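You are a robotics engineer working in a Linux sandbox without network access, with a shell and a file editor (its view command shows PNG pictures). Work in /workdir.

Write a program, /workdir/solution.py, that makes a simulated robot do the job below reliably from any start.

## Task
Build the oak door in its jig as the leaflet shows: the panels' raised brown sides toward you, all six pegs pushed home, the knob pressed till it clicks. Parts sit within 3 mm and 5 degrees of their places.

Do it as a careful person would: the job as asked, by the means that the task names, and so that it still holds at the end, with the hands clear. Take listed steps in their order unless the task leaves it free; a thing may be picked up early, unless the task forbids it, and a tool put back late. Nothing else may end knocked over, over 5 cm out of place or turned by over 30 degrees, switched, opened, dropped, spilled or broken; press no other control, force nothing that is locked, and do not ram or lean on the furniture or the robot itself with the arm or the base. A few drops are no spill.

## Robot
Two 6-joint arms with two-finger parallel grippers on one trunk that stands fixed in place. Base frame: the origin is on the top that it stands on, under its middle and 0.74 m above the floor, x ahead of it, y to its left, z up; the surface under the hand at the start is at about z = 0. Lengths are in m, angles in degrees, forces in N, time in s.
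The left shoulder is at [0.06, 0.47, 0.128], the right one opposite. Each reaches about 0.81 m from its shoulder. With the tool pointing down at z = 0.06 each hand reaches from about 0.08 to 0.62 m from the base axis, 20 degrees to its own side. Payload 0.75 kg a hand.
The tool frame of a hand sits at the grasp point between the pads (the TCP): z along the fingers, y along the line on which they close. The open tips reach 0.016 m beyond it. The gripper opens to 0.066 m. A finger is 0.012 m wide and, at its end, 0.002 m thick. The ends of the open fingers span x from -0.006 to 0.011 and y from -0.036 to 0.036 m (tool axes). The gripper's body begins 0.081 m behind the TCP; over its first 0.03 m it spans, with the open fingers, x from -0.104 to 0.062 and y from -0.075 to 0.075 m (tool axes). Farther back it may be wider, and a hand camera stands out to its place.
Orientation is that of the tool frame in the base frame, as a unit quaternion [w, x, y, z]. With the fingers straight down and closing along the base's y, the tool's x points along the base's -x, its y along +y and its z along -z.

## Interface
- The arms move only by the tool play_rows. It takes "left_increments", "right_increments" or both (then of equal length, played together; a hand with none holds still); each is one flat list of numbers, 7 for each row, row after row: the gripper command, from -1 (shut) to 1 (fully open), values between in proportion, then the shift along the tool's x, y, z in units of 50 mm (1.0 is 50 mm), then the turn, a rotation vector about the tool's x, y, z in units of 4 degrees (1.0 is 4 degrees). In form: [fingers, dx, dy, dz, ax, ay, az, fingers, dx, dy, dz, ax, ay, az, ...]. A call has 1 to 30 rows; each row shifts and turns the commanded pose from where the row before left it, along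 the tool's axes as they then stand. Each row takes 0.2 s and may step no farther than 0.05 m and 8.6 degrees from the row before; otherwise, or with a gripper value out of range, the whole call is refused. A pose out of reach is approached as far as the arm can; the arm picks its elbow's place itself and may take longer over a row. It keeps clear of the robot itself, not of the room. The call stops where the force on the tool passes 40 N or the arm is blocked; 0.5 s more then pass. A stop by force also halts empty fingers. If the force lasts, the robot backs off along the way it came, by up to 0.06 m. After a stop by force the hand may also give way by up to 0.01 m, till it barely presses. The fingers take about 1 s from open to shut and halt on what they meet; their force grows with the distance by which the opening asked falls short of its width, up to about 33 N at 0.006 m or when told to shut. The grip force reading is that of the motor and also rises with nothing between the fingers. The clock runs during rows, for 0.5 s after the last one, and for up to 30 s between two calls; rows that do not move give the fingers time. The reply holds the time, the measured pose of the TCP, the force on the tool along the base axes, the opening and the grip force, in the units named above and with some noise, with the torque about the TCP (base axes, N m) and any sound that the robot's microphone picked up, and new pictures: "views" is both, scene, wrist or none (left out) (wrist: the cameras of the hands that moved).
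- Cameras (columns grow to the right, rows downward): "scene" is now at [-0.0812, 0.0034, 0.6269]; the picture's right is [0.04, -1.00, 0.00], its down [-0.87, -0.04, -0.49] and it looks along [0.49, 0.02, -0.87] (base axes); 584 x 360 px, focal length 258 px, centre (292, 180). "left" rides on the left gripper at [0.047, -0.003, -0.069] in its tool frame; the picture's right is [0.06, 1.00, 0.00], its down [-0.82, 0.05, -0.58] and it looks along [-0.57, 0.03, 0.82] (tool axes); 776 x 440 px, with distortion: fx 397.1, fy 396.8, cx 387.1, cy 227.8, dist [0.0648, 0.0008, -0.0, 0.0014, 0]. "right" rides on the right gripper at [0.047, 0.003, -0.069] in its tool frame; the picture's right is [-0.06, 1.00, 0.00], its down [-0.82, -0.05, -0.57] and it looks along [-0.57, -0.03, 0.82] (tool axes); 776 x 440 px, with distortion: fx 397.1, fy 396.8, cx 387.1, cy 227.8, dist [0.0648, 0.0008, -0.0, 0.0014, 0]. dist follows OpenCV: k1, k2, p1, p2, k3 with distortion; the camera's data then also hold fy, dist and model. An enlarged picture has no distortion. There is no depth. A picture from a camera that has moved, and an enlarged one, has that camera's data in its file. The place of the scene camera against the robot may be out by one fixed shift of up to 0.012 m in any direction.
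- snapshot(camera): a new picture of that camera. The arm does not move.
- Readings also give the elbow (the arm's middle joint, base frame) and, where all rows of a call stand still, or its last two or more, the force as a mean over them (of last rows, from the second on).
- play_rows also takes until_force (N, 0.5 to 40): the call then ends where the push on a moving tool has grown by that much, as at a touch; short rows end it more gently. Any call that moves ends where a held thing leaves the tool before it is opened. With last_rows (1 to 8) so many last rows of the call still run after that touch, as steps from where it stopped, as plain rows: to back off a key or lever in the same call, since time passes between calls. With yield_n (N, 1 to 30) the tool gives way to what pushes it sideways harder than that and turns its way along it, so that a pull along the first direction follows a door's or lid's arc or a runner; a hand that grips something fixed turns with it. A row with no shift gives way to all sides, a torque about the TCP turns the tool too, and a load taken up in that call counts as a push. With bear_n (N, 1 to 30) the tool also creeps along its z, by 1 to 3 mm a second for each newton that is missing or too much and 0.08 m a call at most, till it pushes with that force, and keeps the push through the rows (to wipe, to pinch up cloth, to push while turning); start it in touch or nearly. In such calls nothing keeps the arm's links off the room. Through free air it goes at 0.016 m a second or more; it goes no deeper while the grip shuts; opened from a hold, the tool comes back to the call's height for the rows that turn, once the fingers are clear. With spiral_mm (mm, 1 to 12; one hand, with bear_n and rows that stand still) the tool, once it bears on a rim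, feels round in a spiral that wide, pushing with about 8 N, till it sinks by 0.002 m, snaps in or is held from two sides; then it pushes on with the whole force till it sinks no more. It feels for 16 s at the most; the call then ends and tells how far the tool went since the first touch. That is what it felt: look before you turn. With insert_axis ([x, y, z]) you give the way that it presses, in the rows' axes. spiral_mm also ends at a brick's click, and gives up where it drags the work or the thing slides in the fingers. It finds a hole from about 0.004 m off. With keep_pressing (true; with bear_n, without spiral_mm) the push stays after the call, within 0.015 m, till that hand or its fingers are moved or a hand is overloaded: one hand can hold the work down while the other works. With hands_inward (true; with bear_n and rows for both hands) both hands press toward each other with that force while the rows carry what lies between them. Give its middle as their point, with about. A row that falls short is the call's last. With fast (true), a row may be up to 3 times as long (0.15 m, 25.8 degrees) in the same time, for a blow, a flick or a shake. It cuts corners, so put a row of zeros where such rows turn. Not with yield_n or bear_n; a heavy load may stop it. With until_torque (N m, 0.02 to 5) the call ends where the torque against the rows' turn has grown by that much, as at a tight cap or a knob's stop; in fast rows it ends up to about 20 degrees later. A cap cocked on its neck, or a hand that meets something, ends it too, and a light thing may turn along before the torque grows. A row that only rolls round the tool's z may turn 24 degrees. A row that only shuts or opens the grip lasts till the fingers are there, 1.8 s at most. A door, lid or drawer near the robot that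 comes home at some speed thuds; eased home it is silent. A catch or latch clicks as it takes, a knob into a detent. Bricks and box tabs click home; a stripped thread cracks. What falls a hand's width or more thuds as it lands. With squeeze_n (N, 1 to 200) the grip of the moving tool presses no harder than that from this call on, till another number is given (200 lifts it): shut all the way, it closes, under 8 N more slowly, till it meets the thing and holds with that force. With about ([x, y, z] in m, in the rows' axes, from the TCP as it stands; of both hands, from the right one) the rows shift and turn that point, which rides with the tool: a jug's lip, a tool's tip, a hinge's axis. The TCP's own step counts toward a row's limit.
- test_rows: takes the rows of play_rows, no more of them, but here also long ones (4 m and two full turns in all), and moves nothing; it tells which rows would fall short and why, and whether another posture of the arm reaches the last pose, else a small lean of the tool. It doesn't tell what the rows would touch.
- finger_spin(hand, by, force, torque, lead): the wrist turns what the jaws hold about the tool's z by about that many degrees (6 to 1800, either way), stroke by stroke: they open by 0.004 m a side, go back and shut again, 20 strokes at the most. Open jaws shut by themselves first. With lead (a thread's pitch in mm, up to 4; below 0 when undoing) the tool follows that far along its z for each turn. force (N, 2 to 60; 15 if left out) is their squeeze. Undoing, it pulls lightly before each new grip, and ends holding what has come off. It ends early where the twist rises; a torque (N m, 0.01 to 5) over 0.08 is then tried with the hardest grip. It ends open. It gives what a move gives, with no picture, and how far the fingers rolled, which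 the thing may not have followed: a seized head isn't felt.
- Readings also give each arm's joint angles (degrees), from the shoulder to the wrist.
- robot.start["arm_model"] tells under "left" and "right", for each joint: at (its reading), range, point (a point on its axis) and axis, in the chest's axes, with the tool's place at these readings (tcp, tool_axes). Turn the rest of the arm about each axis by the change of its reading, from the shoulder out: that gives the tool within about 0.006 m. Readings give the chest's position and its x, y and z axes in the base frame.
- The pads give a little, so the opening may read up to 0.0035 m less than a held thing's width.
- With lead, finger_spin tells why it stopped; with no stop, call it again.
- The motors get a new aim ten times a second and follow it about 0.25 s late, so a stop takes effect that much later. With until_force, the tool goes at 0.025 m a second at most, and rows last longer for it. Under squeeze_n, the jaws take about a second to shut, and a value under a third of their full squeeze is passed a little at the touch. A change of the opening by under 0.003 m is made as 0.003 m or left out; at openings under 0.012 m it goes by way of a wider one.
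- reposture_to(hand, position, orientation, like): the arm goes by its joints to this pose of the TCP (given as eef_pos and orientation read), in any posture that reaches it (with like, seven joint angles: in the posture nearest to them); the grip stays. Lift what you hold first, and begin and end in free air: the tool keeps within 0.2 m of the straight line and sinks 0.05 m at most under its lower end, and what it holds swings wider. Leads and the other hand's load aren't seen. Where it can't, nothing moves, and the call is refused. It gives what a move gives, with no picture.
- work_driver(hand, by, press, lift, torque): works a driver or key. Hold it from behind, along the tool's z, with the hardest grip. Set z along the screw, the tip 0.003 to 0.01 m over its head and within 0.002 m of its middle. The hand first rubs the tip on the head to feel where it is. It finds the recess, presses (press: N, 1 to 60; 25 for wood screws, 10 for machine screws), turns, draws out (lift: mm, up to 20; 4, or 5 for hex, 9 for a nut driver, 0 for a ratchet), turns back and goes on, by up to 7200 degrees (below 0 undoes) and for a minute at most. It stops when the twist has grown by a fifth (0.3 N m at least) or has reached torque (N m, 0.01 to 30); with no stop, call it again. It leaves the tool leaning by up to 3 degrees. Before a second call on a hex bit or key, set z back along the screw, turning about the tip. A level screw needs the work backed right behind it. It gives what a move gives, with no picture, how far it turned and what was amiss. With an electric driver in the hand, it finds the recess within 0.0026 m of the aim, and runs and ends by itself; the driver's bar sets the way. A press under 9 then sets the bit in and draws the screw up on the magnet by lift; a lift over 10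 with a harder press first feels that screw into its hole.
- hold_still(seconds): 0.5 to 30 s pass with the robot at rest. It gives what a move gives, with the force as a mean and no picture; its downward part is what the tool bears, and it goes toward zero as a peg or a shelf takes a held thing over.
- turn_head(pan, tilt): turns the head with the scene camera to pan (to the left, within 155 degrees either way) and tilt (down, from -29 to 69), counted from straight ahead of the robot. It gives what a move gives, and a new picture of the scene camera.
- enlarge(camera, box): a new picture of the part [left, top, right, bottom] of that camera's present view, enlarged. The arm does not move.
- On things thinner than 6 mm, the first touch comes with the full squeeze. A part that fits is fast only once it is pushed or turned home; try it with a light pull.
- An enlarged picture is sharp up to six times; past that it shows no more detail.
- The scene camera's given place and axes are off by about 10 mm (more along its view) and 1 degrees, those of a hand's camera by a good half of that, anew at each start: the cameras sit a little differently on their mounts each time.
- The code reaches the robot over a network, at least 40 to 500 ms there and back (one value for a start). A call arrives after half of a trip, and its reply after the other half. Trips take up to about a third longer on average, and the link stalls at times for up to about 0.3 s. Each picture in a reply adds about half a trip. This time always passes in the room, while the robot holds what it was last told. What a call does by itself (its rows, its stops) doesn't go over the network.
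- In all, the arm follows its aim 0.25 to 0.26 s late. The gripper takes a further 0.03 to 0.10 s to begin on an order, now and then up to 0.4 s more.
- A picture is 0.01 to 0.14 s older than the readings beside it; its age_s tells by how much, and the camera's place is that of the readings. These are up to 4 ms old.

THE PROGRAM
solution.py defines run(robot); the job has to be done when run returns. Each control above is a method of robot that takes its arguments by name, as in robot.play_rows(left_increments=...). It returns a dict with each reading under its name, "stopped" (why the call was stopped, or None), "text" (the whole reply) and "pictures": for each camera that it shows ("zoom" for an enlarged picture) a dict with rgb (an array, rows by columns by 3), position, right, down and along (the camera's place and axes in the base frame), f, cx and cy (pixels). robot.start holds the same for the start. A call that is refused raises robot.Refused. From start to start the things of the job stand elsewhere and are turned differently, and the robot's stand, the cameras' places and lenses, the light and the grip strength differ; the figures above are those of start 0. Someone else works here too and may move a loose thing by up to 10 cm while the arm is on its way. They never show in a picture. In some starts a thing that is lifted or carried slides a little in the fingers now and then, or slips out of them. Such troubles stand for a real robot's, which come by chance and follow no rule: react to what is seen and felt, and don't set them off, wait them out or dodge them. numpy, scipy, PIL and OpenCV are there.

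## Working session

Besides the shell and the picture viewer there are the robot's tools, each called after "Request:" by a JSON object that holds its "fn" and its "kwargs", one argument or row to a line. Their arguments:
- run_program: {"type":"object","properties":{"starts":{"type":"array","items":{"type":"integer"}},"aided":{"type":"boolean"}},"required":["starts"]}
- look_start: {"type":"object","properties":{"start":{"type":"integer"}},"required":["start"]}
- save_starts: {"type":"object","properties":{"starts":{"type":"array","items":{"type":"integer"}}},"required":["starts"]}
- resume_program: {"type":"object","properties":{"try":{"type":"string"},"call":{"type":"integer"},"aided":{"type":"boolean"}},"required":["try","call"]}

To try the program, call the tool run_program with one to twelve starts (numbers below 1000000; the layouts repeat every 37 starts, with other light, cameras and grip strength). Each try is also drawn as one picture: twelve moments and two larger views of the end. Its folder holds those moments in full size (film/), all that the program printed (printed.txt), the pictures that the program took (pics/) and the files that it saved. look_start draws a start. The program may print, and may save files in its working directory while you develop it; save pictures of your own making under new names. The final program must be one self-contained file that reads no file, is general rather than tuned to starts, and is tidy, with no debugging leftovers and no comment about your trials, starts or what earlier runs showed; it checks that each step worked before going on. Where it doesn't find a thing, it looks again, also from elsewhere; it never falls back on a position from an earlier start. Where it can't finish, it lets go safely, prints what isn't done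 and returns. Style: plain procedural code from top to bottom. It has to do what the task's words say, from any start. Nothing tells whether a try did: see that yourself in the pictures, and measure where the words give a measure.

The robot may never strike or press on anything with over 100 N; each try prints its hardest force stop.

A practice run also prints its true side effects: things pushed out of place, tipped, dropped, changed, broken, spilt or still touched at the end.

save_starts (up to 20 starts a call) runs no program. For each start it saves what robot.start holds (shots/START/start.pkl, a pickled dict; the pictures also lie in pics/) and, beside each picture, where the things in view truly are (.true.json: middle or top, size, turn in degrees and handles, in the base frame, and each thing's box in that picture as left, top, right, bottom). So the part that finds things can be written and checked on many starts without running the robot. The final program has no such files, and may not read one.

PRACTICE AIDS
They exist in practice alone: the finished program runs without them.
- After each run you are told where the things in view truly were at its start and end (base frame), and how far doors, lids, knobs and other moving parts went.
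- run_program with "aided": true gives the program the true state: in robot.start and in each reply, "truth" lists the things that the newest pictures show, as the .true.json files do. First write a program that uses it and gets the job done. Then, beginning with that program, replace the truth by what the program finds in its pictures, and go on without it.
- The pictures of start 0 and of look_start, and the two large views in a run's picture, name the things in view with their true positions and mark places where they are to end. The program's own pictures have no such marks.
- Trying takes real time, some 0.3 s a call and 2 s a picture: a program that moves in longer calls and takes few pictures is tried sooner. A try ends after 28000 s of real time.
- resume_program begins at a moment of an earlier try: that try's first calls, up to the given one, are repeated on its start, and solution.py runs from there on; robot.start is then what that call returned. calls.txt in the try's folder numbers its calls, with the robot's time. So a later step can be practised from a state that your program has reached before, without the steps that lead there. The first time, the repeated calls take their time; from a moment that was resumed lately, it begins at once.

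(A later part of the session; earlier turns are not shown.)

```bash
cd /workdir; cat src/m_take.py
```

```text
# ---------------------------------------------------------------- taking a part and carrying it

def fit_part(cell, part, views, spread):
    """Fit the part near where it is thought to be. Gives how well the views then bear it out, from 0 to 1."""
    size = norm(part.shape.high - part.shape.low)
    before = part.local
    spread = spread * ((1, 1, 1, 0, 1, 1) if is_round(part) else 1)
    swing = spread[:3].max() + spread[3:].max() * min(size, 0.12) / 4
    reach = int(np.clip(max(2 * swing * v.f / norm(place(v.camera)[:3, 3] - place(part)[:3, 3]) for v in views), 8, 70))
    result = fit(views, [part], scene_of(cell), [(part, spread)], (reach, 20, 8, 4) if reach > 36 else (reach, 8, 4),
                 3 if is_round(part) else 6)
    log("  fit", part.name, round(result.overall, 2), round(result.weakest, 2), result.total, mm(gap(before, part.local)), "sd", mm(np.sqrt(np.diag(result.covariance))))
    return min(result.overall, 0.35 + result.weakest) if result.total >= 20 else 0.0


def locate(cell, part, views, close, wide):
    """Fit the part within the close spread and, where that doesn't convince, the wide one. Unless made out, it stays put."""
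    before = part.local
    best = fit_part(cell, part, views, close), part.local
    if best[0] < (0.5 if is_round(part) else 0.6):
        part.local = before
        fit_part(cell, part, views, wide)
        second = fit_part(cell, part, views, close), part.local
        best = second if second[0] > best[0] + 0.08 else best
    part.local = best[1] if best[0] > 0.42 else before
    return best[0] > 0.42


def best_fit(cell, part, views, starts, spread):
    """Fit the part from each of the poses on, and keep the best. Unless made out, it stays put."""
    best = 0.42, place(part), False
    for T in starts:
        if best[0] < 0.88:
            put(part, T)
            best = max(best, (fit_part(cell, part, views, spread), place(part), True), key=lambda fitted: fitted[0])
    put(part, best[1])
    return best[2]


def refit(cell, part, views, shift, turn):
    """Locate a resting part, which is least likely to be off in height."""
    upright = np.abs(place(part)[2, :3]) > 0.9
    return locate(cell, part, views, *[slack(np.where(upright, shift / 3, shift) * k, turn * k) for k in (1, 2.5)])


def hold_slack(arm, shift, turn):
    """How far the load may have moved in the fingers: hardly along their line, and mostly round it."""
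    along = np.arange(3) == arm.hold.closing
    return slack(np.where(along, min(shift / 2.5, 0.8), shift), np.where(along, turn, min(turn / 2.5, 1.6)))


def unload(arm, lost):
    part, arm.load = arm.load, None
    if part and part.parent is arm.tool:
        attach(part, None)
        part.lost, part.rest = lost, part.rest if lost else place(part)


def holds(arm):
    return abs(arm.opening - arm.hold.width + 1.0 * MM) < 4.5 * MM


def check_hold(arm):
    if arm.load and not holds(arm):
        name = arm.load.name
        unload(arm, True)
        raise Setback("the %s is not between the fingers" % name)


def head_zoom(part):
    return {"stile": 2.0, "rail": 3.3, "panel": 3.0}.get(part.kind, 6.0)


def sight_load(cell, arm, mates=None, shift=2.0, turn=4.0, nose=None):
    """Find the load in the hand; with mates, as it lies against them and the fixtures, and most closely at its nose."""
    check_hold(arm)
    part, views = arm.load, [look(cell, arm)]
    if not is_round(part):
        views.append(head_look(cell, place(part)[:3, 3] - 0.04 * EZ, head_zoom(part)) if nose is None
                     else head_look(cell, nose, 1.5 * head_zoom(part)))
    seen = locate(cell, part, views, hold_slack(arm, shift, turn), hold_slack(arm, 7, 14))
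    if seen and mates is not None:
        W = arm.wrist.local
        free = [(arm.wrist, slack(0.6, 0.15)), (part, hold_slack(arm, 0.8, 1.5))]
        fit(views, [part] + mates + cell.fixtures, scene_of(cell), free, (5, 4), 5)
        T = place(part)
        log("  wrist", mm(gap(W, arm.wrist.local)))
        arm.wrist.local = W
        put(part, T)
    snap(views, cell)
    return seen


def shut_on(cell, arm, part, g):
    set_fingers(cell, arm, 0)
    log("  shut", arm.opening / MM)
    arm.hold = g
    if not holds(arm):
        part.lost = holder_of(cell, part) is None
        let_go(cell, arm, part, g.opening)
        raise Setback("the fingers don't get hold of the %s" % part.name)
    T = inv(place(arm.tool)) @ place(part)
    line = T[:3, g.closing] * np.sign(T[1, g.closing])
    middle = apply(T, g.middle)
    T = shifted(turned_about(T, middle, np.cross(line, EY)), -middle[1] * EY)
    arm.load, part.parent, part.local, part.steady = part, arm.tool, T, False


def reach_in(cell, arm, part, g, likeness):
    """Bring the open fingers round the part, looking at it on the way."""
    arm.grip, expected = 2 * g.opening / OPEN - 1, place(part)
    goal = posture(arm.build, backed(expected @ likeness @ g.pose, stand_off(part)))
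    if goal is None:
        raise Setback("the %s is out of reach" % part.name)
    travel_to(cell, arm, goal)
    for back in (stand_off(part), 0.02, 0):
        if back < stand_off(part):
            T = backed(place(part) @ likeness @ g.pose, back)
            slide(cell, arm, T, free=back > 0)
            home_in(cell, arm, T, apply(T, TIP), miss_weights(0.04), 1.5 * MM, 2)
        views = [look(cell, arm)]
        if part.kind in ("panel", "stile"):
            views.append(head_look(cell, place(part)[:3, 3], head_zoom(part)))
        seen = refit(cell, part, views, *((2.5, 2.5) if back == stand_off(part) else (1.0, 1.0)))
        astray = norm(gap(place(arm.tool), backed(place(part) @ likeness @ g.pose, back))[:3]) > (0.012 if back else 0.004)
        if astray or not seen:
            snap(views, cell)
            part.lost = not seen and holder_of(cell, part) is None
            if apart(part, expected, place(part)) < 0.005:
                arm.barred.append(arm.q)
            slide(cell, arm, backed(place(arm.tool), stand_off(part) - back), free=False)
            raise Setback("the fingers don't find the %s where it was" % part.name)
    snap(views, cell)
    log("  at grip", mm(gap(place(arm.tool), place(part) @ likeness @ g.pose)))


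def take(cell, arm, part, g, likeness, share=1.0):
    """Grip the part and bring it that share of its way out; where it won't come, put it back."""
    part.rest = place(part)
    reach_in(cell, arm, part, g, likeness)
    put(part, place(part) @ likeness)
    shift = way_out(cell, part) * share
    shut_on(cell, arm, part, g)
    begin, short = place(arm.tool), 0.0
    for _ in range(2):
        short = slide(cell, arm, shifted(begin, shift), 0.008, free=False, boost=short)
        if (shift - gap(begin, place(arm.tool))[:3]) @ unit(shift) < (8 if shift[2] > 0.01 else 4) * MM:
            return sight_load(cell, arm)
    arm.barred.append(arm.q)
    slide(cell, arm, begin, 0.006, free=False)
    let_go(cell, arm, part)
    raise Setback("the %s won't come out" % part.name)


def draw_forward(cell, part):
    """Draw a peg partly out of its rack, which gives the fingers room for other grips. Tells whether that could be done."""
    shift = way_out(cell, part)
    if part.kind != "peg" or norm(shift * (1, 1, 0)) < 0.024:
        return False
    found = [(taking, arm, part.grips[k]) for arm in cell.arms.values()
             for k, taking in takings(cell, arm, part, place(part), 0.38 * shift, range(len(part.grips))).items()]
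    if found:
        taking, arm, g = max(found, key=lambda choice: choice[0].merit)
        take(cell, arm, part, g, taking.likeness, 0.38)
        let_go(cell, arm, part)
        refit(cell, part, [look(cell, arm)], 2, 3)
    return bool(found)


def tool_for(arm, P):
    """The tool's pose at which its load is at P."""
    return P @ inv(arm.load.local)


def carry_to(cell, arm, P, mates=None):
    goal = posture(arm.build, tool_for(arm, P))
    if goal is None:
        raise Setback("the %s can't be brought to its place with this hold" % arm.load.name)
    travel_to(cell, arm, goal)
    if not sight_load(cell, arm, mates):
        raise Setback("the %s can't be made out in the hand" % arm.load.name)


def let_go(cell, arm, part, opening=None):
    """Open the fingers, just a little unless told otherwise, and draw them back."""
    set_fingers(cell, arm, opening or min(arm.hold.opening, arm.hold.width + 0.01))
    unload(arm, False)
    slide(cell, arm, backed(place(arm.tool), stand_off(part) * 0.7), free=False)


def lay_down(cell, arm, P):
    part = arm.load
    carry_to(cell, arm, shifted(P, 0.025 * EZ))
    slide(cell, arm, tool_for(arm, shifted(P, 0.004 * EZ)), 0.008)
    slide(cell, arm, tool_for(arm, shifted(P, -0.001 * EZ)), 0.003, free=False)
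    let_go(cell, arm, part)
    put(part, P)
    view = look(cell, arm)
    part.lost = not refit(cell, part, [view], 3, 5)
    snap([view], cell)


def pass_on(cell, giver, plan):
    part, taker = giver.load, other_arm(cell, giver)
    carry_to(cell, giver, plan.meeting)
    reach_in(cell, taker, part, plan.second, np.eye(4))
    shut_on(cell, taker, part, plan.second)
    set_fingers(cell, giver, giver.hold.opening)
    giver.load = None
    slide(cell, giver, backed(place(giver.tool), stand_off(part)), free=False)
    park(cell, giver)
    sight_load(cell, taker)


def best_plan(cell, part, seats):
    """The best way to get the part toward a seat: straight there, or by way of the table or the other hand."""
    takes, puts = direct_plans(cell, part, seats)
    (merit, k), hand = max(((best_pair(takes[hand], puts[hand]), hand) for hand in HANDS), key=lambda pair: pair[0][0])
    plans = []
    if k is not None:
        plans.append(Record(merit=merit + 2, arm=cell.arms[hand], grip=part.grips[k], take=takes[hand][k], put=puts[hand][k], meeting=None))
    if merit < max([p.merit for found in puts.values() for p in found.values()], default=0) - 1.2:
        plans.append(None if part.kind == "panel" else table_plan(cell, part, takes, puts))
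        plans.append(passing_plan(cell, part, takes, puts) if part.kind in ("panel", "stile") else None)
    return max((p for p in plans if p), key=lambda p: p.merit, default=None)


def carry_out(cell, part, plan):
    """Gives the arm that then holds the part, if it is not laid down."""
    log("PLAN", part.name, plan.arm.hand, plan.put.seat.name, plan.meeting is not None, plan.merit, "grip", plan.grip.closing, plan.grip.middle / MM, "tool z", (plan.put.pose @ plan.grip.pose)[:3, 2])
    if plan.arm.load is not part:
        take(cell, plan.arm, part, plan.grip, plan.take.likeness)
    if plan.meeting is not None:
        pass_on(cell, plan.arm, plan)
    elif plan.put.seat.name == "table":
        lay_down(cell, plan.arm, plan.put.pose)
    return holder_of(cell, part)


def park_free_arms(cell):
    for arm in cell.arms.values():
        if arm.load is None:
            park(cell, arm)
```

```bash
cd /workdir; cat src/n_seat.py src/o_door.py
```

```text
# ---------------------------------------------------------------- putting a part into its seat

def nose_of(part, P, axis):
    """The middle of the part's leading end."""
    return P[:3, 3] + axis * (part.skin @ P[:3, :3].T @ axis).max()


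def way_left(part, seat, P):
    return float((P[:3, 3] - place(part)[:3, 3]) @ seat.axis)


def most_left(part, seat, P):
    """The way that the part's farthest point has left to go."""
    return float(((apply(P, part.skin) - apply(place(part), part.skin)) @ seat.axis).max())


def seat_weights(part, seat):
    return miss_weights({"stile": 0.12, "panel": 0.06}.get(part.kind, 0.04), seat.axis)


def line_up(cell, arm, seat, P, left):
    """Bring the load onto the line into its seat, that far from home."""
    part, start = arm.load, shifted(P, -seat.axis * left)
    nose, farther = nose_of(part, start, seat.axis), way_left(part, seat, P) - left
    via = tool_for(arm, shifted(start, -seat.axis * (farther - 0.003))) if farther > 0.006 else None
    slide(cell, arm, tool_for(arm, start), 0.008, via is not None, via)
    sight_load(cell, arm, seat.mates, 1.0, 2.0, nose)
    if left > seat.depth:
        home_in(cell, arm, tool_for(arm, start), nose, seat_weights(part, seat), 0.8 * MM, 3)
    log(" lined up", mm(gap(start, place(arm.load))))


def sink(cell, arm, seat, P):
    """Step the load toward home till it is there, or two steps in a row hardly gain."""
    part, boost = arm.load, None
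    for _ in range(40):
        left = way_left(part, seat, P)
        step = min(0.004 if seat.depth - left < 0.012 else 0.011 if part.kind == "panel" else 0.006, left + 0.002)
        aim = shifted(P, seat.axis * (step - left))
        q = step_toward(arm, tool_for(arm, aim), nose_of(part, aim, seat.axis), seat_weights(part, seat))
        short = follow(cell, arm, [q], 0.006, False, 0.0 if boost is None else boost)
        check_hold(arm)
        gain = left - way_left(part, seat, P)
        log(" sink", (left - gain) / MM, mm(gap(P, place(part))), "F", arm.force)
        if left - gain < 0.5 * MM or (gain < 0.3 * step and (boost is not None or left - gain < 2.5 * MM)):
            break
        boost = short if gain < 0.3 * step else None
    relax(cell, arm)


def drooped(P, seat, left):
    """How a peg hangs in its hole with that way left to go."""
    return shifted(turned_about(shifted(P, -seat.axis * left), P[:3, 3], -EY * (1.5 * DEG + 7 * left)), -0.3 * MM * EZ)


def seated_fit(cell, part, views):
    """Look how a part that is let go lies in its seat. Gives the way that it has left to go, or None."""
    seat, P = part.seat, part.home
    along, step = np.abs(seat.axis @ P[:3, :3]) > 0.9, gap(P, place(part))
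    starts = [nudged(P, step * k) for k in np.linspace(0, 1, int(np.clip(most_left(part, seat, P) / 0.004 + 1.3, 1, 5)))]
    if is_round(part):
        starts = [drooped(P, seat, left * MM) for left in sorted((0, 4, 8, 12, 16), key=lambda left: abs(left * MM + step[:3] @ seat.axis))]
    seen = best_fit(cell, part, views, starts, slack(np.where(along, 2.5, 0.8), 2.0 if is_round(part) else 1.2))
    snap(views, cell)
    log(" seated", part.name, seen, mm(gap(P, place(part))))
    return (way_left if is_round(part) else most_left)(part, seat, P) if seen else None


def seat_views(cell, arm, part):
    return [look(cell, arm), head_look(cell, part.home[:3, 3], head_zoom(part))]


def ease_home(cell, arm, seat, P):
    """Lower a part that slides home; where it binds, loosen the fingers so that its own weight sets it right."""
    part, g = arm.load, arm.hold
    left = hover = seat.depth + (4 if part.kind == "panel" else 2.5) * MM
    asides = iter((0, 0, 2, -2, 0, 4, -4, 0))
    for attempt in range(8):
        if left == hover:
            aim = shifted(P, P[:3, 0] * next(asides) * MM)
        line_up(cell, arm, seat, aim, left)
        sink(cell, arm, seat, aim)
        sight_load(cell, arm, seat.mates, 1.5, 3.0)
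        left = most_left(part, seat, P)
        off = norm(np.cross(nose_of(part, place(part), seat.axis) - nose_of(part, P, seat.axis), seat.axis))
        log(" stopped", left / MM, off / MM)
        if left < seat.caught and off < 5 * MM:
            set_fingers(cell, arm, g.width + 0.003)
            unload(arm, False)
            left = seated_fit(cell, part, seat_views(cell, arm, part))
            if left is None or left < 2 * MM:
                return
            shut_on(cell, arm, part, g)
        left = hover if left > seat.depth - 0.012 or attempt % 3 == 2 else left + 0.006
    raise Setback("the %s won't go home" % part.name)


def left_in_hole(cell, arm, seat, P):
    """The way that a peg or the knob in the hand has left into its hole, and how far the door leans under it."""
    stile, views = seat.mates[0], [wrist_view(cell, arm)]
    above = head_look(cell, place(stile)[:3, 3], head_zoom(stile))
    upright, foot = place(stile), apply(door_axes(cell), 0.015 * EZ)
    starts = [turned_about(upright, foot, EY * lean / 0.155) for lean in np.arange(1.12 * seat.play, -MM, -0.0044)]
    put(stile, starts[0])
    best_fit(cell, stile, views + [above], starts, slack((2.5, 0.5, 0.3), (0.1, 1.0, 0.8)))
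    locate(cell, arm.load, views, hold_slack(arm, 1.5, 3), hold_slack(arm, 5, 10))
    snap(views + [above], cell)
    leaning = place(stile) @ inv(upright) @ P
    put(stile, upright)
    log(" in hole", mm(gap(leaning, place(arm.load))), "lean", mm(gap(P, leaning)))
    aside = norm(np.cross(gap(leaning, place(arm.load))[:3], seat.axis))
    return way_left(arm.load, seat, leaning) + 3 * max(0.0, aside - 4 * MM), gap(P, leaning)[:3] @ seat.axis


def feed_load(cell, arm, seat, P, most, feel=False):
    """Feed the load toward P with up to that force, and the door with it as far as it leans."""
    goal = shifted(P, seat.axis * (seat.play + 2 * MM))
    aim = cell, arm, tool_for(arm, goal), nose_of(arm.load, goal, seat.axis), seat.axis
    if feel:
        feel_round(*aim)
    feed(*aim, most)
    check_hold(arm)


def start_in_hole(cell, arm, seat, P):
    """Feed a peg or the knob into its hole, feeling round for it if need be, and let the door come upright again."""
    part = arm.load
    for aside, up in ((0, 0), (0, 1.6), (0, -1.6), (0, 0), (1.6, 0.5), (-1.6, 0.5), (0, 3), (0, -3)):
        aim = shifted(P, (0, aside * MM, up * MM + 0.11 * seat.play))
        aim = turned_about(aim, aim[:3, 3] + 0.6 * seat.depth * seat.axis, EY * 3 * seat.play)
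        line_up(cell, arm, seat, aim, seat.depth + 2.5 * MM)
        for feel in (False, True):
            feed_load(cell, arm, seat, aim, (3 if part is cell.knob else 9) + 3 * feel, feel)
            left, lean = left_in_hole(cell, arm, seat, P)
            if left < seat.caught or (part is cell.knob and cell.clicks):
                if part is cell.knob and not cell.clicks:
                    feed_load(cell, arm, seat, aim, 24)
                slide(cell, arm, shifted(place(arm.tool), -seat.axis * 0.8 * lean), 0.003, free=False)
                return
    raise Setback("the %s won't go into its hole" % part.name)


def check_home(cell, arm, part):
    """Look whether a part that is let go is home. The knob is when it has clicked."""
    left = seated_fit(cell, part, seat_views(cell, arm, part))
    near = left is not None and left < (2.5 if not is_round(part) else 2.0 if part.pokes else 1.0) * MM
    part.done = part.steady = cell.clicks > 0 if part is cell.knob else near
    part.lost = left is None and not part.done


def enter_seat(cell, arm, seat, P):
    """Take the load to its seat, put it in and let go; failing that, draw it out again."""
    part = arm.load
    part.seat, part.home, part.pokes, cell.clicks = seat, P, 0, 0
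    carry_to(cell, arm, shifted(P, -seat.axis * seat.clear), seat.mates)
    try:
        (start_in_hole if is_round(part) else ease_home)(cell, arm, seat, P)
    except Setback:
        check_hold(arm)
        if not (part is cell.knob and cell.clicks):
            if arm.load:
                slide(cell, arm, shifted(place(arm.tool), -seat.axis * (seat.clear - way_left(part, seat, P))), 0.008, free=False)
            raise
    let_go(cell, arm, part)
    check_home(cell, arm, part)
    if not (part.done or is_round(part)):
        raise Setback("the %s is not home" % part.name)


def caught_in_hole(cell, part):
    if not is_round(part) or part.home is None or holder_of(cell, part):
        return False
    off = gap(place(part), part.home)[:3]
    return norm(np.cross(off, part.seat.axis)) < 5 * MM and off @ part.seat.axis < part.seat.caught + 4 * MM


def press_home(cell, part, poke):
    """Push a peg or the knob home with the shut fingertips, harder at each try."""
    arm, seat = poke.arm, part.seat
    before, beyond = -seat.axis * (max(0.0, way_left(part, seat, part.home)) + 0.008), seat.axis * (seat.play + 3 * MM)
    part.pokes += 1
    set_fingers(cell, arm, 0)
    travel_to(cell, arm, posture(arm.build, shifted(poke.pose, -0.025 * seat.axis)))
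    look(cell, arm)
    slide(cell, arm, shifted(poke.pose, before), 0.006)
    home_in(cell, arm, shifted(poke.pose, before), poke.point + before, miss_weights(0.02, seat.axis), 1.2 * MM, 3)
    feed(cell, arm, shifted(poke.pose, beyond), poke.point + beyond, seat.axis, (24 if part is cell.knob else 12) + 6 * part.pokes)
    slide(cell, arm, shifted(poke.pose, -0.025 * seat.axis), 0.004, free=False)
    set_fingers(cell, arm, 0.02)
    check_home(cell, arm, part)


def lift_bars(cell):
    """Allow again the postures at which a move has failed. Tells whether there were any."""
    count = sum(len(arm.barred) for arm in cell.arms.values())
    for arm in cell.arms.values():
        arm.barred.clear()
    return count > 0


def seat_part(cell, part, seats):
    for _ in range(8):
        park_free_arms(cell)
        if part.lost:
            raise Setback("the %s has moved" % part.name)
        poke = best_poke(cell, part) if caught_in_hole(cell, part) and part.pokes < 3 else None
        plan = None if poke else best_plan(cell, part, seats)
        if poke:
            press_home(cell, part, poke)
        elif plan:
            arm = carry_out(cell, part, plan)
            if arm:
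                enter_seat(cell, arm, plan.put.seat, plan.put.pose)
        elif not (draw_forward(cell, part) or lift_bars(cell)):
            break
        if part.done:
            return
    part.misses += 1
    raise Setback("no hand can bring the %s to its place" % part.name)


# ---------------------------------------------------------------- the door

def lower_pose(cell):
    """Where the plain stile is, or is to be."""
    return place(cell.lower) if cell.lower.done else place(cell.jig) @ pose((0, 0, 0.0345))


def door_axes(cell):
    """The plain stile's middle with the jig's axes."""
    return pose(lower_pose(cell)[:3, 3], place(cell.jig)[:3, :3])


def free_seats(parts, seats):
    return [seat for seat in seats if not any(p.done and norm(place(p)[:3, 3] - seat.poses[0][:3, 3]) < 0.02 for p in parts)]


def seats_for(cell, part):
    """The seats that are open to the part."""
    D = door_axes(cell)
    if part is cell.lower:
        return [seat_of("jig", [D, D @ HALF_TURNS[2]], -EZ, (44, 32, 24))]
    if part.kind == "rail":
        seats = [seat_of("mortise", [D @ pose((0, end * RAIL_PITCH, 0.085)) @ S for S in [np.eye(4)] + HALF_TURNS
                                     if end == 0 or S[1, 1] * part.grooves[0] == -end], -EZ, (40, 28, 21.5), mates=[cell.lower])
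                 for end in ((0,) if len(part.grooves) == 2 else (-1, 1))]
        return free_seats(cell.rails, seats)
    if part.kind == "panel":
        seats = [seat_of("bay", [D @ pose((0, y, 0.085))], -EZ, (175, 133, 30), mates=cell.rails) for y in BAYS[::-1]]
        return free_seats(cell.panels, seats)[:1]
    if part is cell.upper:
        return [seat_of("top", [D @ pose((0, 0, 0.17))], -EZ, (40, 28, 21.5), mates=cell.rails + cell.panels)]
    U = pose(place(cell.upper)[:3, 3], D[:3, :3])
    if part.kind == "peg":
        seats = [seat_of("hole", [T @ pose((-0.0095, end * RAIL_PITCH, z))], EX, (36, 24, 11), worth - end, [stile] + cell.rails, play)
                 for T, z, stile, worth, play in ((D, 0.0055, cell.lower, 0.5, 0.002), (U, -0.0055, cell.upper, 0.0, 0.012))
                 for end in (-1, 0, 1)]
        return free_seats(cell.pegs, seats)
    return [seat_of("hole", [U @ pose((-0.0095, -0.08, 0.0025))], EX, (23, 11, 4), 0.0, [cell.upper] + cell.rails, 0.012)]


def lies_on(upper, lower):
    """Whether lifting the lower part would meet the upper one."""
    boxes, points = boxes_of([upper]), apply(place(lower), surface_points(lower.shape, 0.004))
    boxes.middles[0, 2] = -2
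    return min(box_gaps(boxes, points + h * EZ, 0.02).min() for h in (0.006, 0.012, 0.02, 0.03)) < -1.5 * MM


def clear_the_way(cell):
    """Lay aside, topmost first, each rail that is in the way or would be out of reach once the others stand."""
    D = door_axes(cell)
    ghosts = [thing("", PLAIN_STILE, D)] + [thing("", RAILS[()], D @ pose((0, end * RAIL_PITCH, 0.085))) for end in (-1, 0, 1)]
    settled = []
    for _ in range(9):
        loose = [r for r in cell.rails if not r.done and all(r is not s for s in settled)]
        if not loose:
            return
        park_free_arms(cell)
        loose.sort(key=lambda r: (r is not cell.arms["left"].load and r is not cell.arms["right"].load,
                                  any(lies_on(other, r) for other in loose if other is not r), -place(r)[2, 3]))
        for rail in loose:
            seats = seats_for(cell, rail)
            aside = place(rail)[2, 3] > 0.0125 or (not cell.lower.done and lies_on(rail, cell.lower))
            cell.ghosts = ghosts
            plan = None if aside else best_plan(cell, rail, seats)
            if plan and plan.put.seat.name != "table":
                settled.append(rail)
                break
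            cell.ghosts = []
            takes = direct_plans(cell, rail, [])[0]
            cell.ghosts = ghosts
            plan = table_plan(cell, rail, takes, direct_plans(cell, rail, seats)[1])
            cell.ghosts = []
            if plan:
                carry_out(cell, rail, plan)
                if rail.lost:
                    raise Setback("the %s has moved" % rail.name)
                break
        cell.ghosts = []


def steps_of(cell):
    return [[cell.lower], cell.rails, cell.panels, [cell.upper], cell.pegs, [cell.knob]]


def next_part(cell):
    """Of the first step that isn't done: the part that is in a hand, or else the one that has failed least."""
    if holder_of(cell, cell.knob):
        return cell.knob
    for group in steps_of(cell):
        waiting = [part for part in group if not part.done]
        if waiting:
            return min(waiting, key=lambda part: (holder_of(cell, part) is None, part.misses))
    return None


def built_in(cell, part):
    """Whether a later part holds this one in its seat."""
    later = {"rail": [cell.upper], "panel": [cell.upper], "stile": cell.rails if part is cell.lower else cell.pegs}
    return any(p.done for p in later.get(part.kind, []))


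def check_seats(cell):
    """Look whether the seated parts that could come out are still home, from the head and if need be from close by."""
    for part in [p for p in cell.parts if p.done and not built_in(cell, p)]:
        before, views = place(part), [head_look(cell, part.home[:3, 3], head_zoom(part))]
        left = seated_fit(cell, part, views)
        put(part, before)
        if left is None or left > 2.5 * MM:
            part.steady = False
            left = seated_fit(cell, part, [frozen(views[0])] + look_round(cell, apply(before, part.skin), [], 2))
            part.done = part.steady = left is not None and left < 2.5 * MM
            part.lost, part.rest = left is None, before
            park_free_arms(cell)


def check_loose(cell, views):
    """Look whether the parts that wait their turn are still where they were."""
    for part in [p for p in cell.parts if not (p.done or p.lost or is_round(p) or holder_of(cell, p))]:
        before, chosen = place(part), best_views(part, scene_of(cell), views, 2, 10)
        if chosen and (not refit(cell, part, chosen, 1.5, 1.5) or apart(part, before, place(part)) > 0.005):
            part.lost, part.rest = True, place(part)
        put(part, before)


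def find_lost(cell, views, nearby):
    """Find each part whose place isn't known; nearby tells by their names where they were last."""
    lost = [part for part in cell.parts if part.lost]
    for part in lost:
        put(part, NOWHERE)
    for part in lost:
        alike = [part] + [other for other in lost if other is not part and other.kind == part.kind != "stile"]
        guesses = [T for other in alike for T in (other.rest, other.home) if T is not None and T[2, 3] > 0]
        part.lost = not find_loose(cell, part, views, nearby.get(part.name), guesses)
        part.grooves, cell.cleared = (), False
    if any(part.lost for part in lost):
        raise Setback("the %s is nowhere to be seen" % next(part.name for part in lost if part.lost))
    rails = [rail for rail in cell.rails if not rail.grooves]
    if rails:
        read_grooves(cell, rails, views)


def recover(cell):
    """After a setback: free the hands of what they don't hold, and find again whatever has moved."""
    for arm in cell.arms.values():
        if arm.load:
            set_fingers(cell, arm, 0)
            if not holds(arm):
                unload(arm, True)
        if arm.load is None and arm.opening < 0.01:
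            set_fingers(cell, arm, 0.025)
    nearby = {part.name: place(part)[:3, 3] for part in cell.parts if place(part)[2, 3] > -0.5}
    for part in cell.parts:
        if part.lost:
            put(part, NOWHERE)
    park_free_arms(cell)
    check_seats(cell)
    views = [frozen(v) for v in table_views(cell)]
    check_loose(cell, views)
    find_lost(cell, views, nearby)
```

```bash
cd /workdir; cat src/z_main.py src/j_survey.py src/g_plan.py
```

```text
# ---------------------------------------------------------------- the job

def survey(cell):
    """Find the kit, learn the arms' errors on it, and find the parts."""
    for arm in cell.arms.values():
        draw_back(cell, arm)
    for pan, tilt in ((0, 56), (0, 50), (0, 62), (12, 56), (-12, 56)):
        cell.head = node(camera_pose(cell.robot.turn_head(pan=pan, tilt=tilt)["pictures"]["scene"]))
        overview = head_view(cell)
        found, views = find_kit(cell, overview)
        if found:
            break
    else:
        raise Setback("the jig is nowhere to be seen")
    find_leaflet(cell, overview, views)
    fill_racks(cell)
    log("kit", cell.kit.local[:3, 3] / MM, "leaflet", cell.leaflet.local[:3, 3] / MM)
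    views = [frozen(v) for v in views]
    for arm in cell.arms.values():
        views += calibrate(cell, arm)
        park(cell, arm)
    for part in cell.parts:
        chosen = best_views(part, scene_of(cell), views, 5)
        seen = chosen and refit(cell, part, chosen, 6 if part.kind == "stile" else 1.5, 1)
        part.lost = part.kind == "stile" and not seen
    for k in range(3):
        cell.rails.append(new_part(cell, "rail", "rail %d" % (k + 1), RAILS[()], 0.07, NOWHERE))
        cell.rails[-1].lost = True
    find_lost(cell, views, {})


def build_door(cell):
    """Seat the parts in their order. After a setback, look what has happened and go on from there."""
    setbacks, checked = 0, False
    while setbacks < 7 and not (checked and next_part(cell) is None):
        try:
            if setbacks or any(part.lost for part in cell.parts):
                recover(cell)
            part, checked = next_part(cell), False
            if part is None:
                park_free_arms(cell)
                check_seats(cell)
                checked = True
                continue
            for arm in cell.arms.values():
                if arm.load and arm.load is not part:
                    empty_hand(cell, arm)
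            if not cell.cleared and (part is cell.lower or part.kind == "rail"):
                clear_the_way(cell)
                cell.cleared = True
            seat_part(cell, part, seats_for(cell, part))
            setbacks = 0
            lift_bars(cell)
        except Setback as setback:
            log("SETBACK", setback)
            print("Setback:", setback)
            setbacks += 1


def empty_hand(cell, arm):
    """Lay down what the hand still holds, and draw the arm back."""
    if arm.load:
        part = arm.load
        plan = table_plan(cell, part, *direct_plans(cell, part, []))
        if plan:
            lay_down(cell, arm, plan.put.pose)
        else:
            lowest = apply(place(part), part.skin)[:, 2].min()
            slide(cell, arm, shifted(place(arm.tool), -lowest * EZ), 0.006, free=False)
            let_go(cell, arm, part)
    park(cell, arm)


def run(robot):
    cell = new_cell(robot)
    try:
        survey(cell)
        build_door(cell)
    except Setback as setback:
        print("Setback:", setback)
    for arm in cell.arms.values():
        try:
            empty_hand(cell, arm)
        except Setback as setback:
            print("Setback:", setback)
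    undone = [part.name for part in cell.parts if not part.done] if cell.parts else ["the whole door"]
    print("Not done: " + ", ".join(undone) if undone else "The door is built.")


# ---------------------------------------------------------------- finding the kit and the leaflet

def draw_back(cell, arm):
    """From the start, draw the hand up and in before it swings aside."""
    follow(cell, arm, [np.r_[arm.q[0], PARK[arm.hand][1:]], PARK[arm.hand]], free=False)
    command_afresh(cell, arm)


def values_at(view, picture, points):
    pixels, depth = project(view, points)
    at = np.clip(np.rint(pixels), 0, view.size - 1).astype(int)
    return picture[at[..., 1], at[..., 0]] * in_picture(view, pixels, depth, 0)


def best_spot(view, picture, inside, outside, xs, ys, turns):
    """The pose on the table at which the inside points lie on high values of the picture and the others on low ones."""
    shifts = np.array(corners_of(xs, ys, [0]))
    weights = np.r_[np.full(len(inside), 1 / len(inside)), np.full(len(outside), -1 / len(outside))]
    scores = np.array([values_at(view, picture, np.vstack([inside, outside]) @ rot_z(turn).T + shifts[:, None]) @ weights
                       for turn in turns])
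    turn, shift = np.unravel_index(scores.argmax(), scores.shape)
    return pose(shifts[shift], rot_z(turns[turn])), scores.max()


def table_views(cell):
    """Enlarged head pictures that together cover the table."""
    whole = Record(camera=cell.head, f=cell.robot.start["pictures"]["scene"]["f"], centre=np.zeros(2))
    size = np.array(cell.robot.start["pictures"]["scene"]["rgb"].shape[1::-1])
    rays = rays_through(whole, np.array(corners_of((-0.29, 0, 0.29), (-0.13, 0.19))) * size)
    return [head_view(cell, place(cell.head)[:3, 3] + ray, 2.9) for ray in rays]


def find_kit(cell, overview):
    cell.kit = node(pose((0.3, 0, 0)))
    cell.fixtures = [thing(name, s, pose(at), cell.kit) for name, (s, at) in FIXTURES.items()]
    cell.jig = cell.fixtures[0]
    eye = place(cell.head)[:3, 3]
    rays = unit(apply(cell.kit.local, corners_of(np.arange(-0.13, 0.14, 0.012), np.arange(-0.48, 0.48, 0.012), [0])) - eye)
    reach, _, _, owner = cast(eye, rays, cell.fixtures)
    points = apply(inv(cell.kit.local), eye + rays * reach[:, None])
    logs = np.log(overview.image + 14)
    yellow = np.clip((logs[..., 0] + logs[..., 1]) / 2 - logs[..., 2] + 0.5 * (logs[..., 0] - logs[..., 1]), 0, None)
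    yellow = np.clip(yellow - np.median(yellow), 0, 0.3)
    cell.kit.local, _ = best_spot(overview, yellow, points[owner >= 0][::2], points[owner < 0][::2],
                                  np.arange(0.15, 0.5, 0.008), np.arange(-0.3, 0.3, 0.008), np.arange(-9, 10, 3) * DEG)
    views = table_views(cell)
    free = [(cell.kit, slack((8, 8, 0), (0, 0, 1.5)))]
    fit(views, cell.fixtures, cell.fixtures, free, (30,), 8)
    result = fit(views, cell.fixtures, cell.fixtures, free + [(cell.head, slack((6, 6, 14), 0.7))], (24, 10, 4), 6)
    return result.overall > 0.4, views


def find_leaflet(cell, overview, views):
    """The leaflet stands somewhere behind the kit, and the arms have to keep clear of it."""
    bright = np.clip((overview.image.min(2) - np.median(overview.image.min(2))) / 60, 0, 1)
    up, along = np.meshgrid(np.linspace(0.02, 0.95, 12), np.linspace(-0.2, 0.2, 21))
    inside = np.column_stack([-0.0965 + 0.142 * up.ravel(), along.ravel(), 0.265 * up.ravel()])
    outside = np.vstack([inside[up.ravel() < 0.2] * (1, 1, 0) - (0.03, 0, 0),
                         inside[along.ravel() > 0.16] + (0, 0.04, 0), inside[along.ravel() < -0.16] - (0, 0.04, 0)])
    x, y, found = *cell.kit.local[:2, 3], []
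    for near, right in itertools.product(x + np.arange(0.22, 0.42, 0.04), y + np.arange(-0.35, 0.3, 0.2)):
        T, score = best_spot(overview, bright, inside, outside, near + np.arange(5) * 0.008, right + np.arange(25) * 0.008,
                             np.arange(-12, 13, 3) * DEG)
        cell.leaflet = thing("leaflet", LEAFLET, T)
        result = fit([overview] + views, [cell.leaflet], scene_of(cell), [(cell.leaflet, slack((8, 8, 0), (0, 0, 3)))], (24, 10, 4))
        found.append((score + 0.5 * (result.overall + result.weakest), cell.leaflet))
        log("leaflet", cell.leaflet.local[:2, 3] / MM, found[-1][0], score, result.overall, result.weakest, result.total)
    cell.leaflet = max(found, key=lambda pair: pair[0])[1]


def new_part(cell, kind, name, its_shape, mass, T):
    part = thing(name, its_shape, T)
    part.kind, part.mass, part.skin, part.steady, part.done = kind, mass, surface_points(its_shape), False, False
    part.grooves, part.lost, part.rest, part.seat, part.home = (), False, np.array(T), None, None
    part.pokes = part.misses = 0
    cell.parts.append(part)
    return part


def is_round(part):
    return part.kind in ("peg", "knob")


def fill_racks(cell):
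    """Suppose each racked part in its rack; all are looked for before they are taken."""
    def at(x, y, z):
        return cell.kit.local @ pose((x, y, z))
    cell.lower = new_part(cell, "stile", "plain stile", PLAIN_STILE, 0.18, at(0.1, 0.19, 0.0305))
    cell.upper = new_part(cell, "stile", "knob stile", KNOB_STILE, 0.18, at(0.16, 0.19, 0.0305))
    cell.panels = [new_part(cell, "panel", "panel %d" % (i + 1), PANEL, 0.12, at(x, -0.33, 0.0795)) for i, x in enumerate((0.01, 0.085))]
    cell.pegs = [new_part(cell, "peg", "peg %d" % (i + 1), PEG, 0.004, at(x, y, 0.0297)) for i, (x, y) in enumerate(PEG_HOMES)]
    cell.knob = new_part(cell, "knob", "knob", KNOB, 0.01, at(0.015, 0.4025, 0.0297))


def look_round(cell, points, before, count, facing=None):
    """Hand pictures of a place from the sides that show most of its points and differ most from those seen before.

    With facing, they are close-ups of a face that is turned that way."""
    middle, views = points.mean(0), []
    ranges, room, lowest = ((0.24, 0.32), 0.05, 0.15) if facing is None else ((0.15, 0.3), 0.025, 0.07)
    for arm in sorted(cell.arms.values(), key=lambda arm: norm(arm.build.base[:3, 3] - middle)):
        if arm.load is not None or len(views) == count:
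            continue
        if other_arm(cell, arm).load is None:
            park(cell, other_arm(cell, arm))
        arm.grip, choices = 1.0, []
        for q in look_postures(arm, space_for(cell, arm, opening=OPEN), [middle], ranges, 62 * DEG, 90, room, len(before)):
            T = forward(arm.build, q)
            eye = (T @ arm.camera.local)[:3, 3]
            shown = np.mean(cast(eye, unit(points - eye), scene_of(cell))[0] > norm_rows(points - eye) - 0.005)
            shown *= 1 if facing is None else 2 * unit(eye - middle) @ facing
            if T[2, 3] > lowest and shown > (0.1 if facing is None else 0.35):
                choices.append((q, unit(eye - middle), shown))
        while choices and len(views) < count:
            seen = np.array([unit(place(v.camera)[:3, 3] - middle) for v in before + views])
            worth = [3 * shown + norm_rows(seen.reshape(-1, 3) - side).min(initial=1.0) * 2 - 0.6 * travel(arm.q, q) for q, side, shown in choices]
            try:
                travel_to(cell, arm, choices.pop(int(np.argmax(worth)))[0])
            except Setback:
                continue
            view = look(cell, arm)
            views.append(frozen(view if facing is None else wrist_view(cell, arm, middle, 2.0)))
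    return views


# ---------------------------------------------------------------- finding a way
# A space is what one arm has to keep clear of, with the fingers' opening and the points of what they carry.

JOINT_REACH = np.array([0.7, 0.7, 0.5, 0.3, 0.3, 0.15])


def space_of(arm, things, opening=OPEN, load=None):
    return Record(build=arm.build, hand=arm.hand, barred=arm.barred, boxes=boxes_of(things),
                  balls=hand_balls(opening), load=np.zeros((0, 3)) if load is None else load)


def mount_gaps(shoulder, points):
    """How far the points are outside the zone round an arm's mount, from which the robot keeps its hand."""
    p = points - shoulder * (1, 1, 0)
    plate = norm_rows(np.maximum(np.abs(p + 0.018 * EX) - (0.092, 0.076, 0.061), 0))
    return np.minimum(plate, np.hypot(norm_rows(p[:, :2]), np.maximum(p[:, 2] - 0.149, 0)) - 0.015) - 0.037


def singular_gap(q):
    """How far the arm is from having its wrist over its shoulder or its elbow straight, where rows go astray."""
    outward = UPPER_ARM * math.sin(q[1] + UPPER_BEND) + FOREARM * math.sin(q[1] + q[2])
    return min(0.6 * (outward - 0.04), 0.1 * (q[2] - JOINT_LOW[2]))


def clearance(space, q, within=0.12):
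    T, points, _ = chain(space.build, q)
    ends = np.vstack([np.column_stack([apply(T, space.balls[:, :3]), space.balls[:, 3]]),
                      np.column_stack([apply(T, space.load), np.zeros(len(space.load))])])
    limb = limb_balls(points)
    own = np.minimum(segment_gaps(ends[:, :3], points[1], points[2]) - 0.045,
                     segment_gaps(ends[:, :3], points[2], points[3] + 0.4 * (points[2] - points[3])) - 0.02)
    hand = len(space.balls)
    own[:hand] = np.minimum(own[:hand], mount_gaps(SHOULDER[space.hand], apply(forward(IDEAL[space.hand], q), space.balls[:, :3])))
    return min((box_gaps(space.boxes, ends[:, :3], within) - ends[:, 3]).min(), 6 * (own - ends[:, 3]).min(),
               (box_gaps(space.boxes, limb[:, :3], within) - limb[:, 3]).min(), singular_gap(q),
               *[travel(q, b) - 0.03 for b in space.barred])


def segment_gaps(points, a, b):
    t = np.clip((points - a) @ (b - a) / ((b - a) @ (b - a)), 0, 1)
    return norm_rows(points - a - t[:, None] * (b - a))


def travel(a, b):
    return norm((b - a) * JOINT_REACH)


def way_clear(space, q, margin):
    """Joint sets that lead from a tight place toward the clear, by small shifts of the tool."""
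    way, room = [q], clearance(space, q)
    while room < margin and len(way) < 14:
        T = forward(space.build, way[-1])
        steps = [posture(space.build, shifted(T, 0.008 * unit(d)))
                 for d in [EZ, -T[:3, 2]] + [EZ * up + rot_z(a * DEG) @ EX for up in (0.3, 1.5) for a in range(0, 360, 45)]]
        rooms = [-1 if q is None or travel(q, way[-1]) > 0.04 else clearance(space, q) - 0.0007 * (k > 0) for k, q in enumerate(steps)]
        if max(rooms) < room - 0.0003:
            break
        way.append(steps[int(np.argmax(rooms))])
        room = max(room, max(rooms))
    return way


def clear_way(space, start, goal, margin):
    """A way that first leaves a tight start, and comes to a tight goal from the clear; or None."""
    way = joint_way(space, start, goal, margin, 0)
    if way is None:
        first, last = way_clear(space, start, margin), way_clear(space, goal, margin)
        way = joint_way(space, first[-1], last[-1], margin, 500)
        return way and first[:-1] + way + last[-2::-1]
    return way


def joint_way(space, start, goal, margin, effort):
    """Joint sets between which straight joint moves keep the margin (less near a tight start or goal), or None."""
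    ends = [(q, clearance(space, q) - 0.003) for q in (start, goal)]

    def spare(q):
        return clearance(space, q) - min([margin] + [room + 0.12 * travel(q, end) for end, room in ends])

    def free_until(a, b):
        done, length = 0.0, max(travel(a, b), 1e-9)
        last = a
        while True:
            q = a + (b - a) * min(done / length, 1.0)
            room = spare(q)
            if room < 0:
                return last
            if done >= length:
                return b
            last, done = q, done + min(max(0.008, room), 0.06)

    if free_until(start, goal) is goal:
        return [start, goal]
    random = np.random.default_rng(1)
    low = np.maximum(JOINT_LOW + 0.1, np.minimum(start, goal) - 0.9)
    high = np.minimum(JOINT_HIGH - 0.1, np.maximum(start, goal) + 0.9)
    trees = [[(start, None)], [(goal, None)]]

    def grow(tree, target):
        parent = min(tree, key=lambda twig: travel(twig[0], target))
        end = free_until(parent[0], target)
        if end is target or travel(end, parent[0]) > 0.01:
            tree.append((end, parent))
            return tree[-1]
        return None

    def root_path(twig):
        return [] if twig is None else root_path(twig[1]) + [twig[0]]

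    for attempt in range(effort):
        side = attempt % 2
        target = random.uniform(low, high)
        if attempt % 8 < 4:
            target = trees[side][random.integers(len(trees[side]))][0] + random.normal(size=6) * 0.2 + (0, -0.25, -0.1, 0, 0, 0)
            target = np.clip(target, JOINT_LOW + 0.1, JOINT_HIGH - 0.1)
        first = grow(trees[side], target)
        second = first and grow(trees[1 - side], first[0])
        if second and second[0] is first[0]:
            way = root_path(first) + root_path(second)[-2::-1]
            way = way[::-1] if side else way
            for _ in range(40):
                i, j = sorted(random.choice(len(way) - 1, 2))
                a, b = (way[k] + (way[k + 1] - way[k]) * random.uniform() * random.integers(2) for k in (i, j))
                b = way[j + 1] if random.integers(2) else b
                if i < j and free_until(a, b) is b:
                    way = way[:i + 1] + [a, b] + way[j + 1:]
                    way = way[:1] + [q for before, q in zip(way, way[1:]) if travel(before, q) > 1e-6]
            return way
    return None
```

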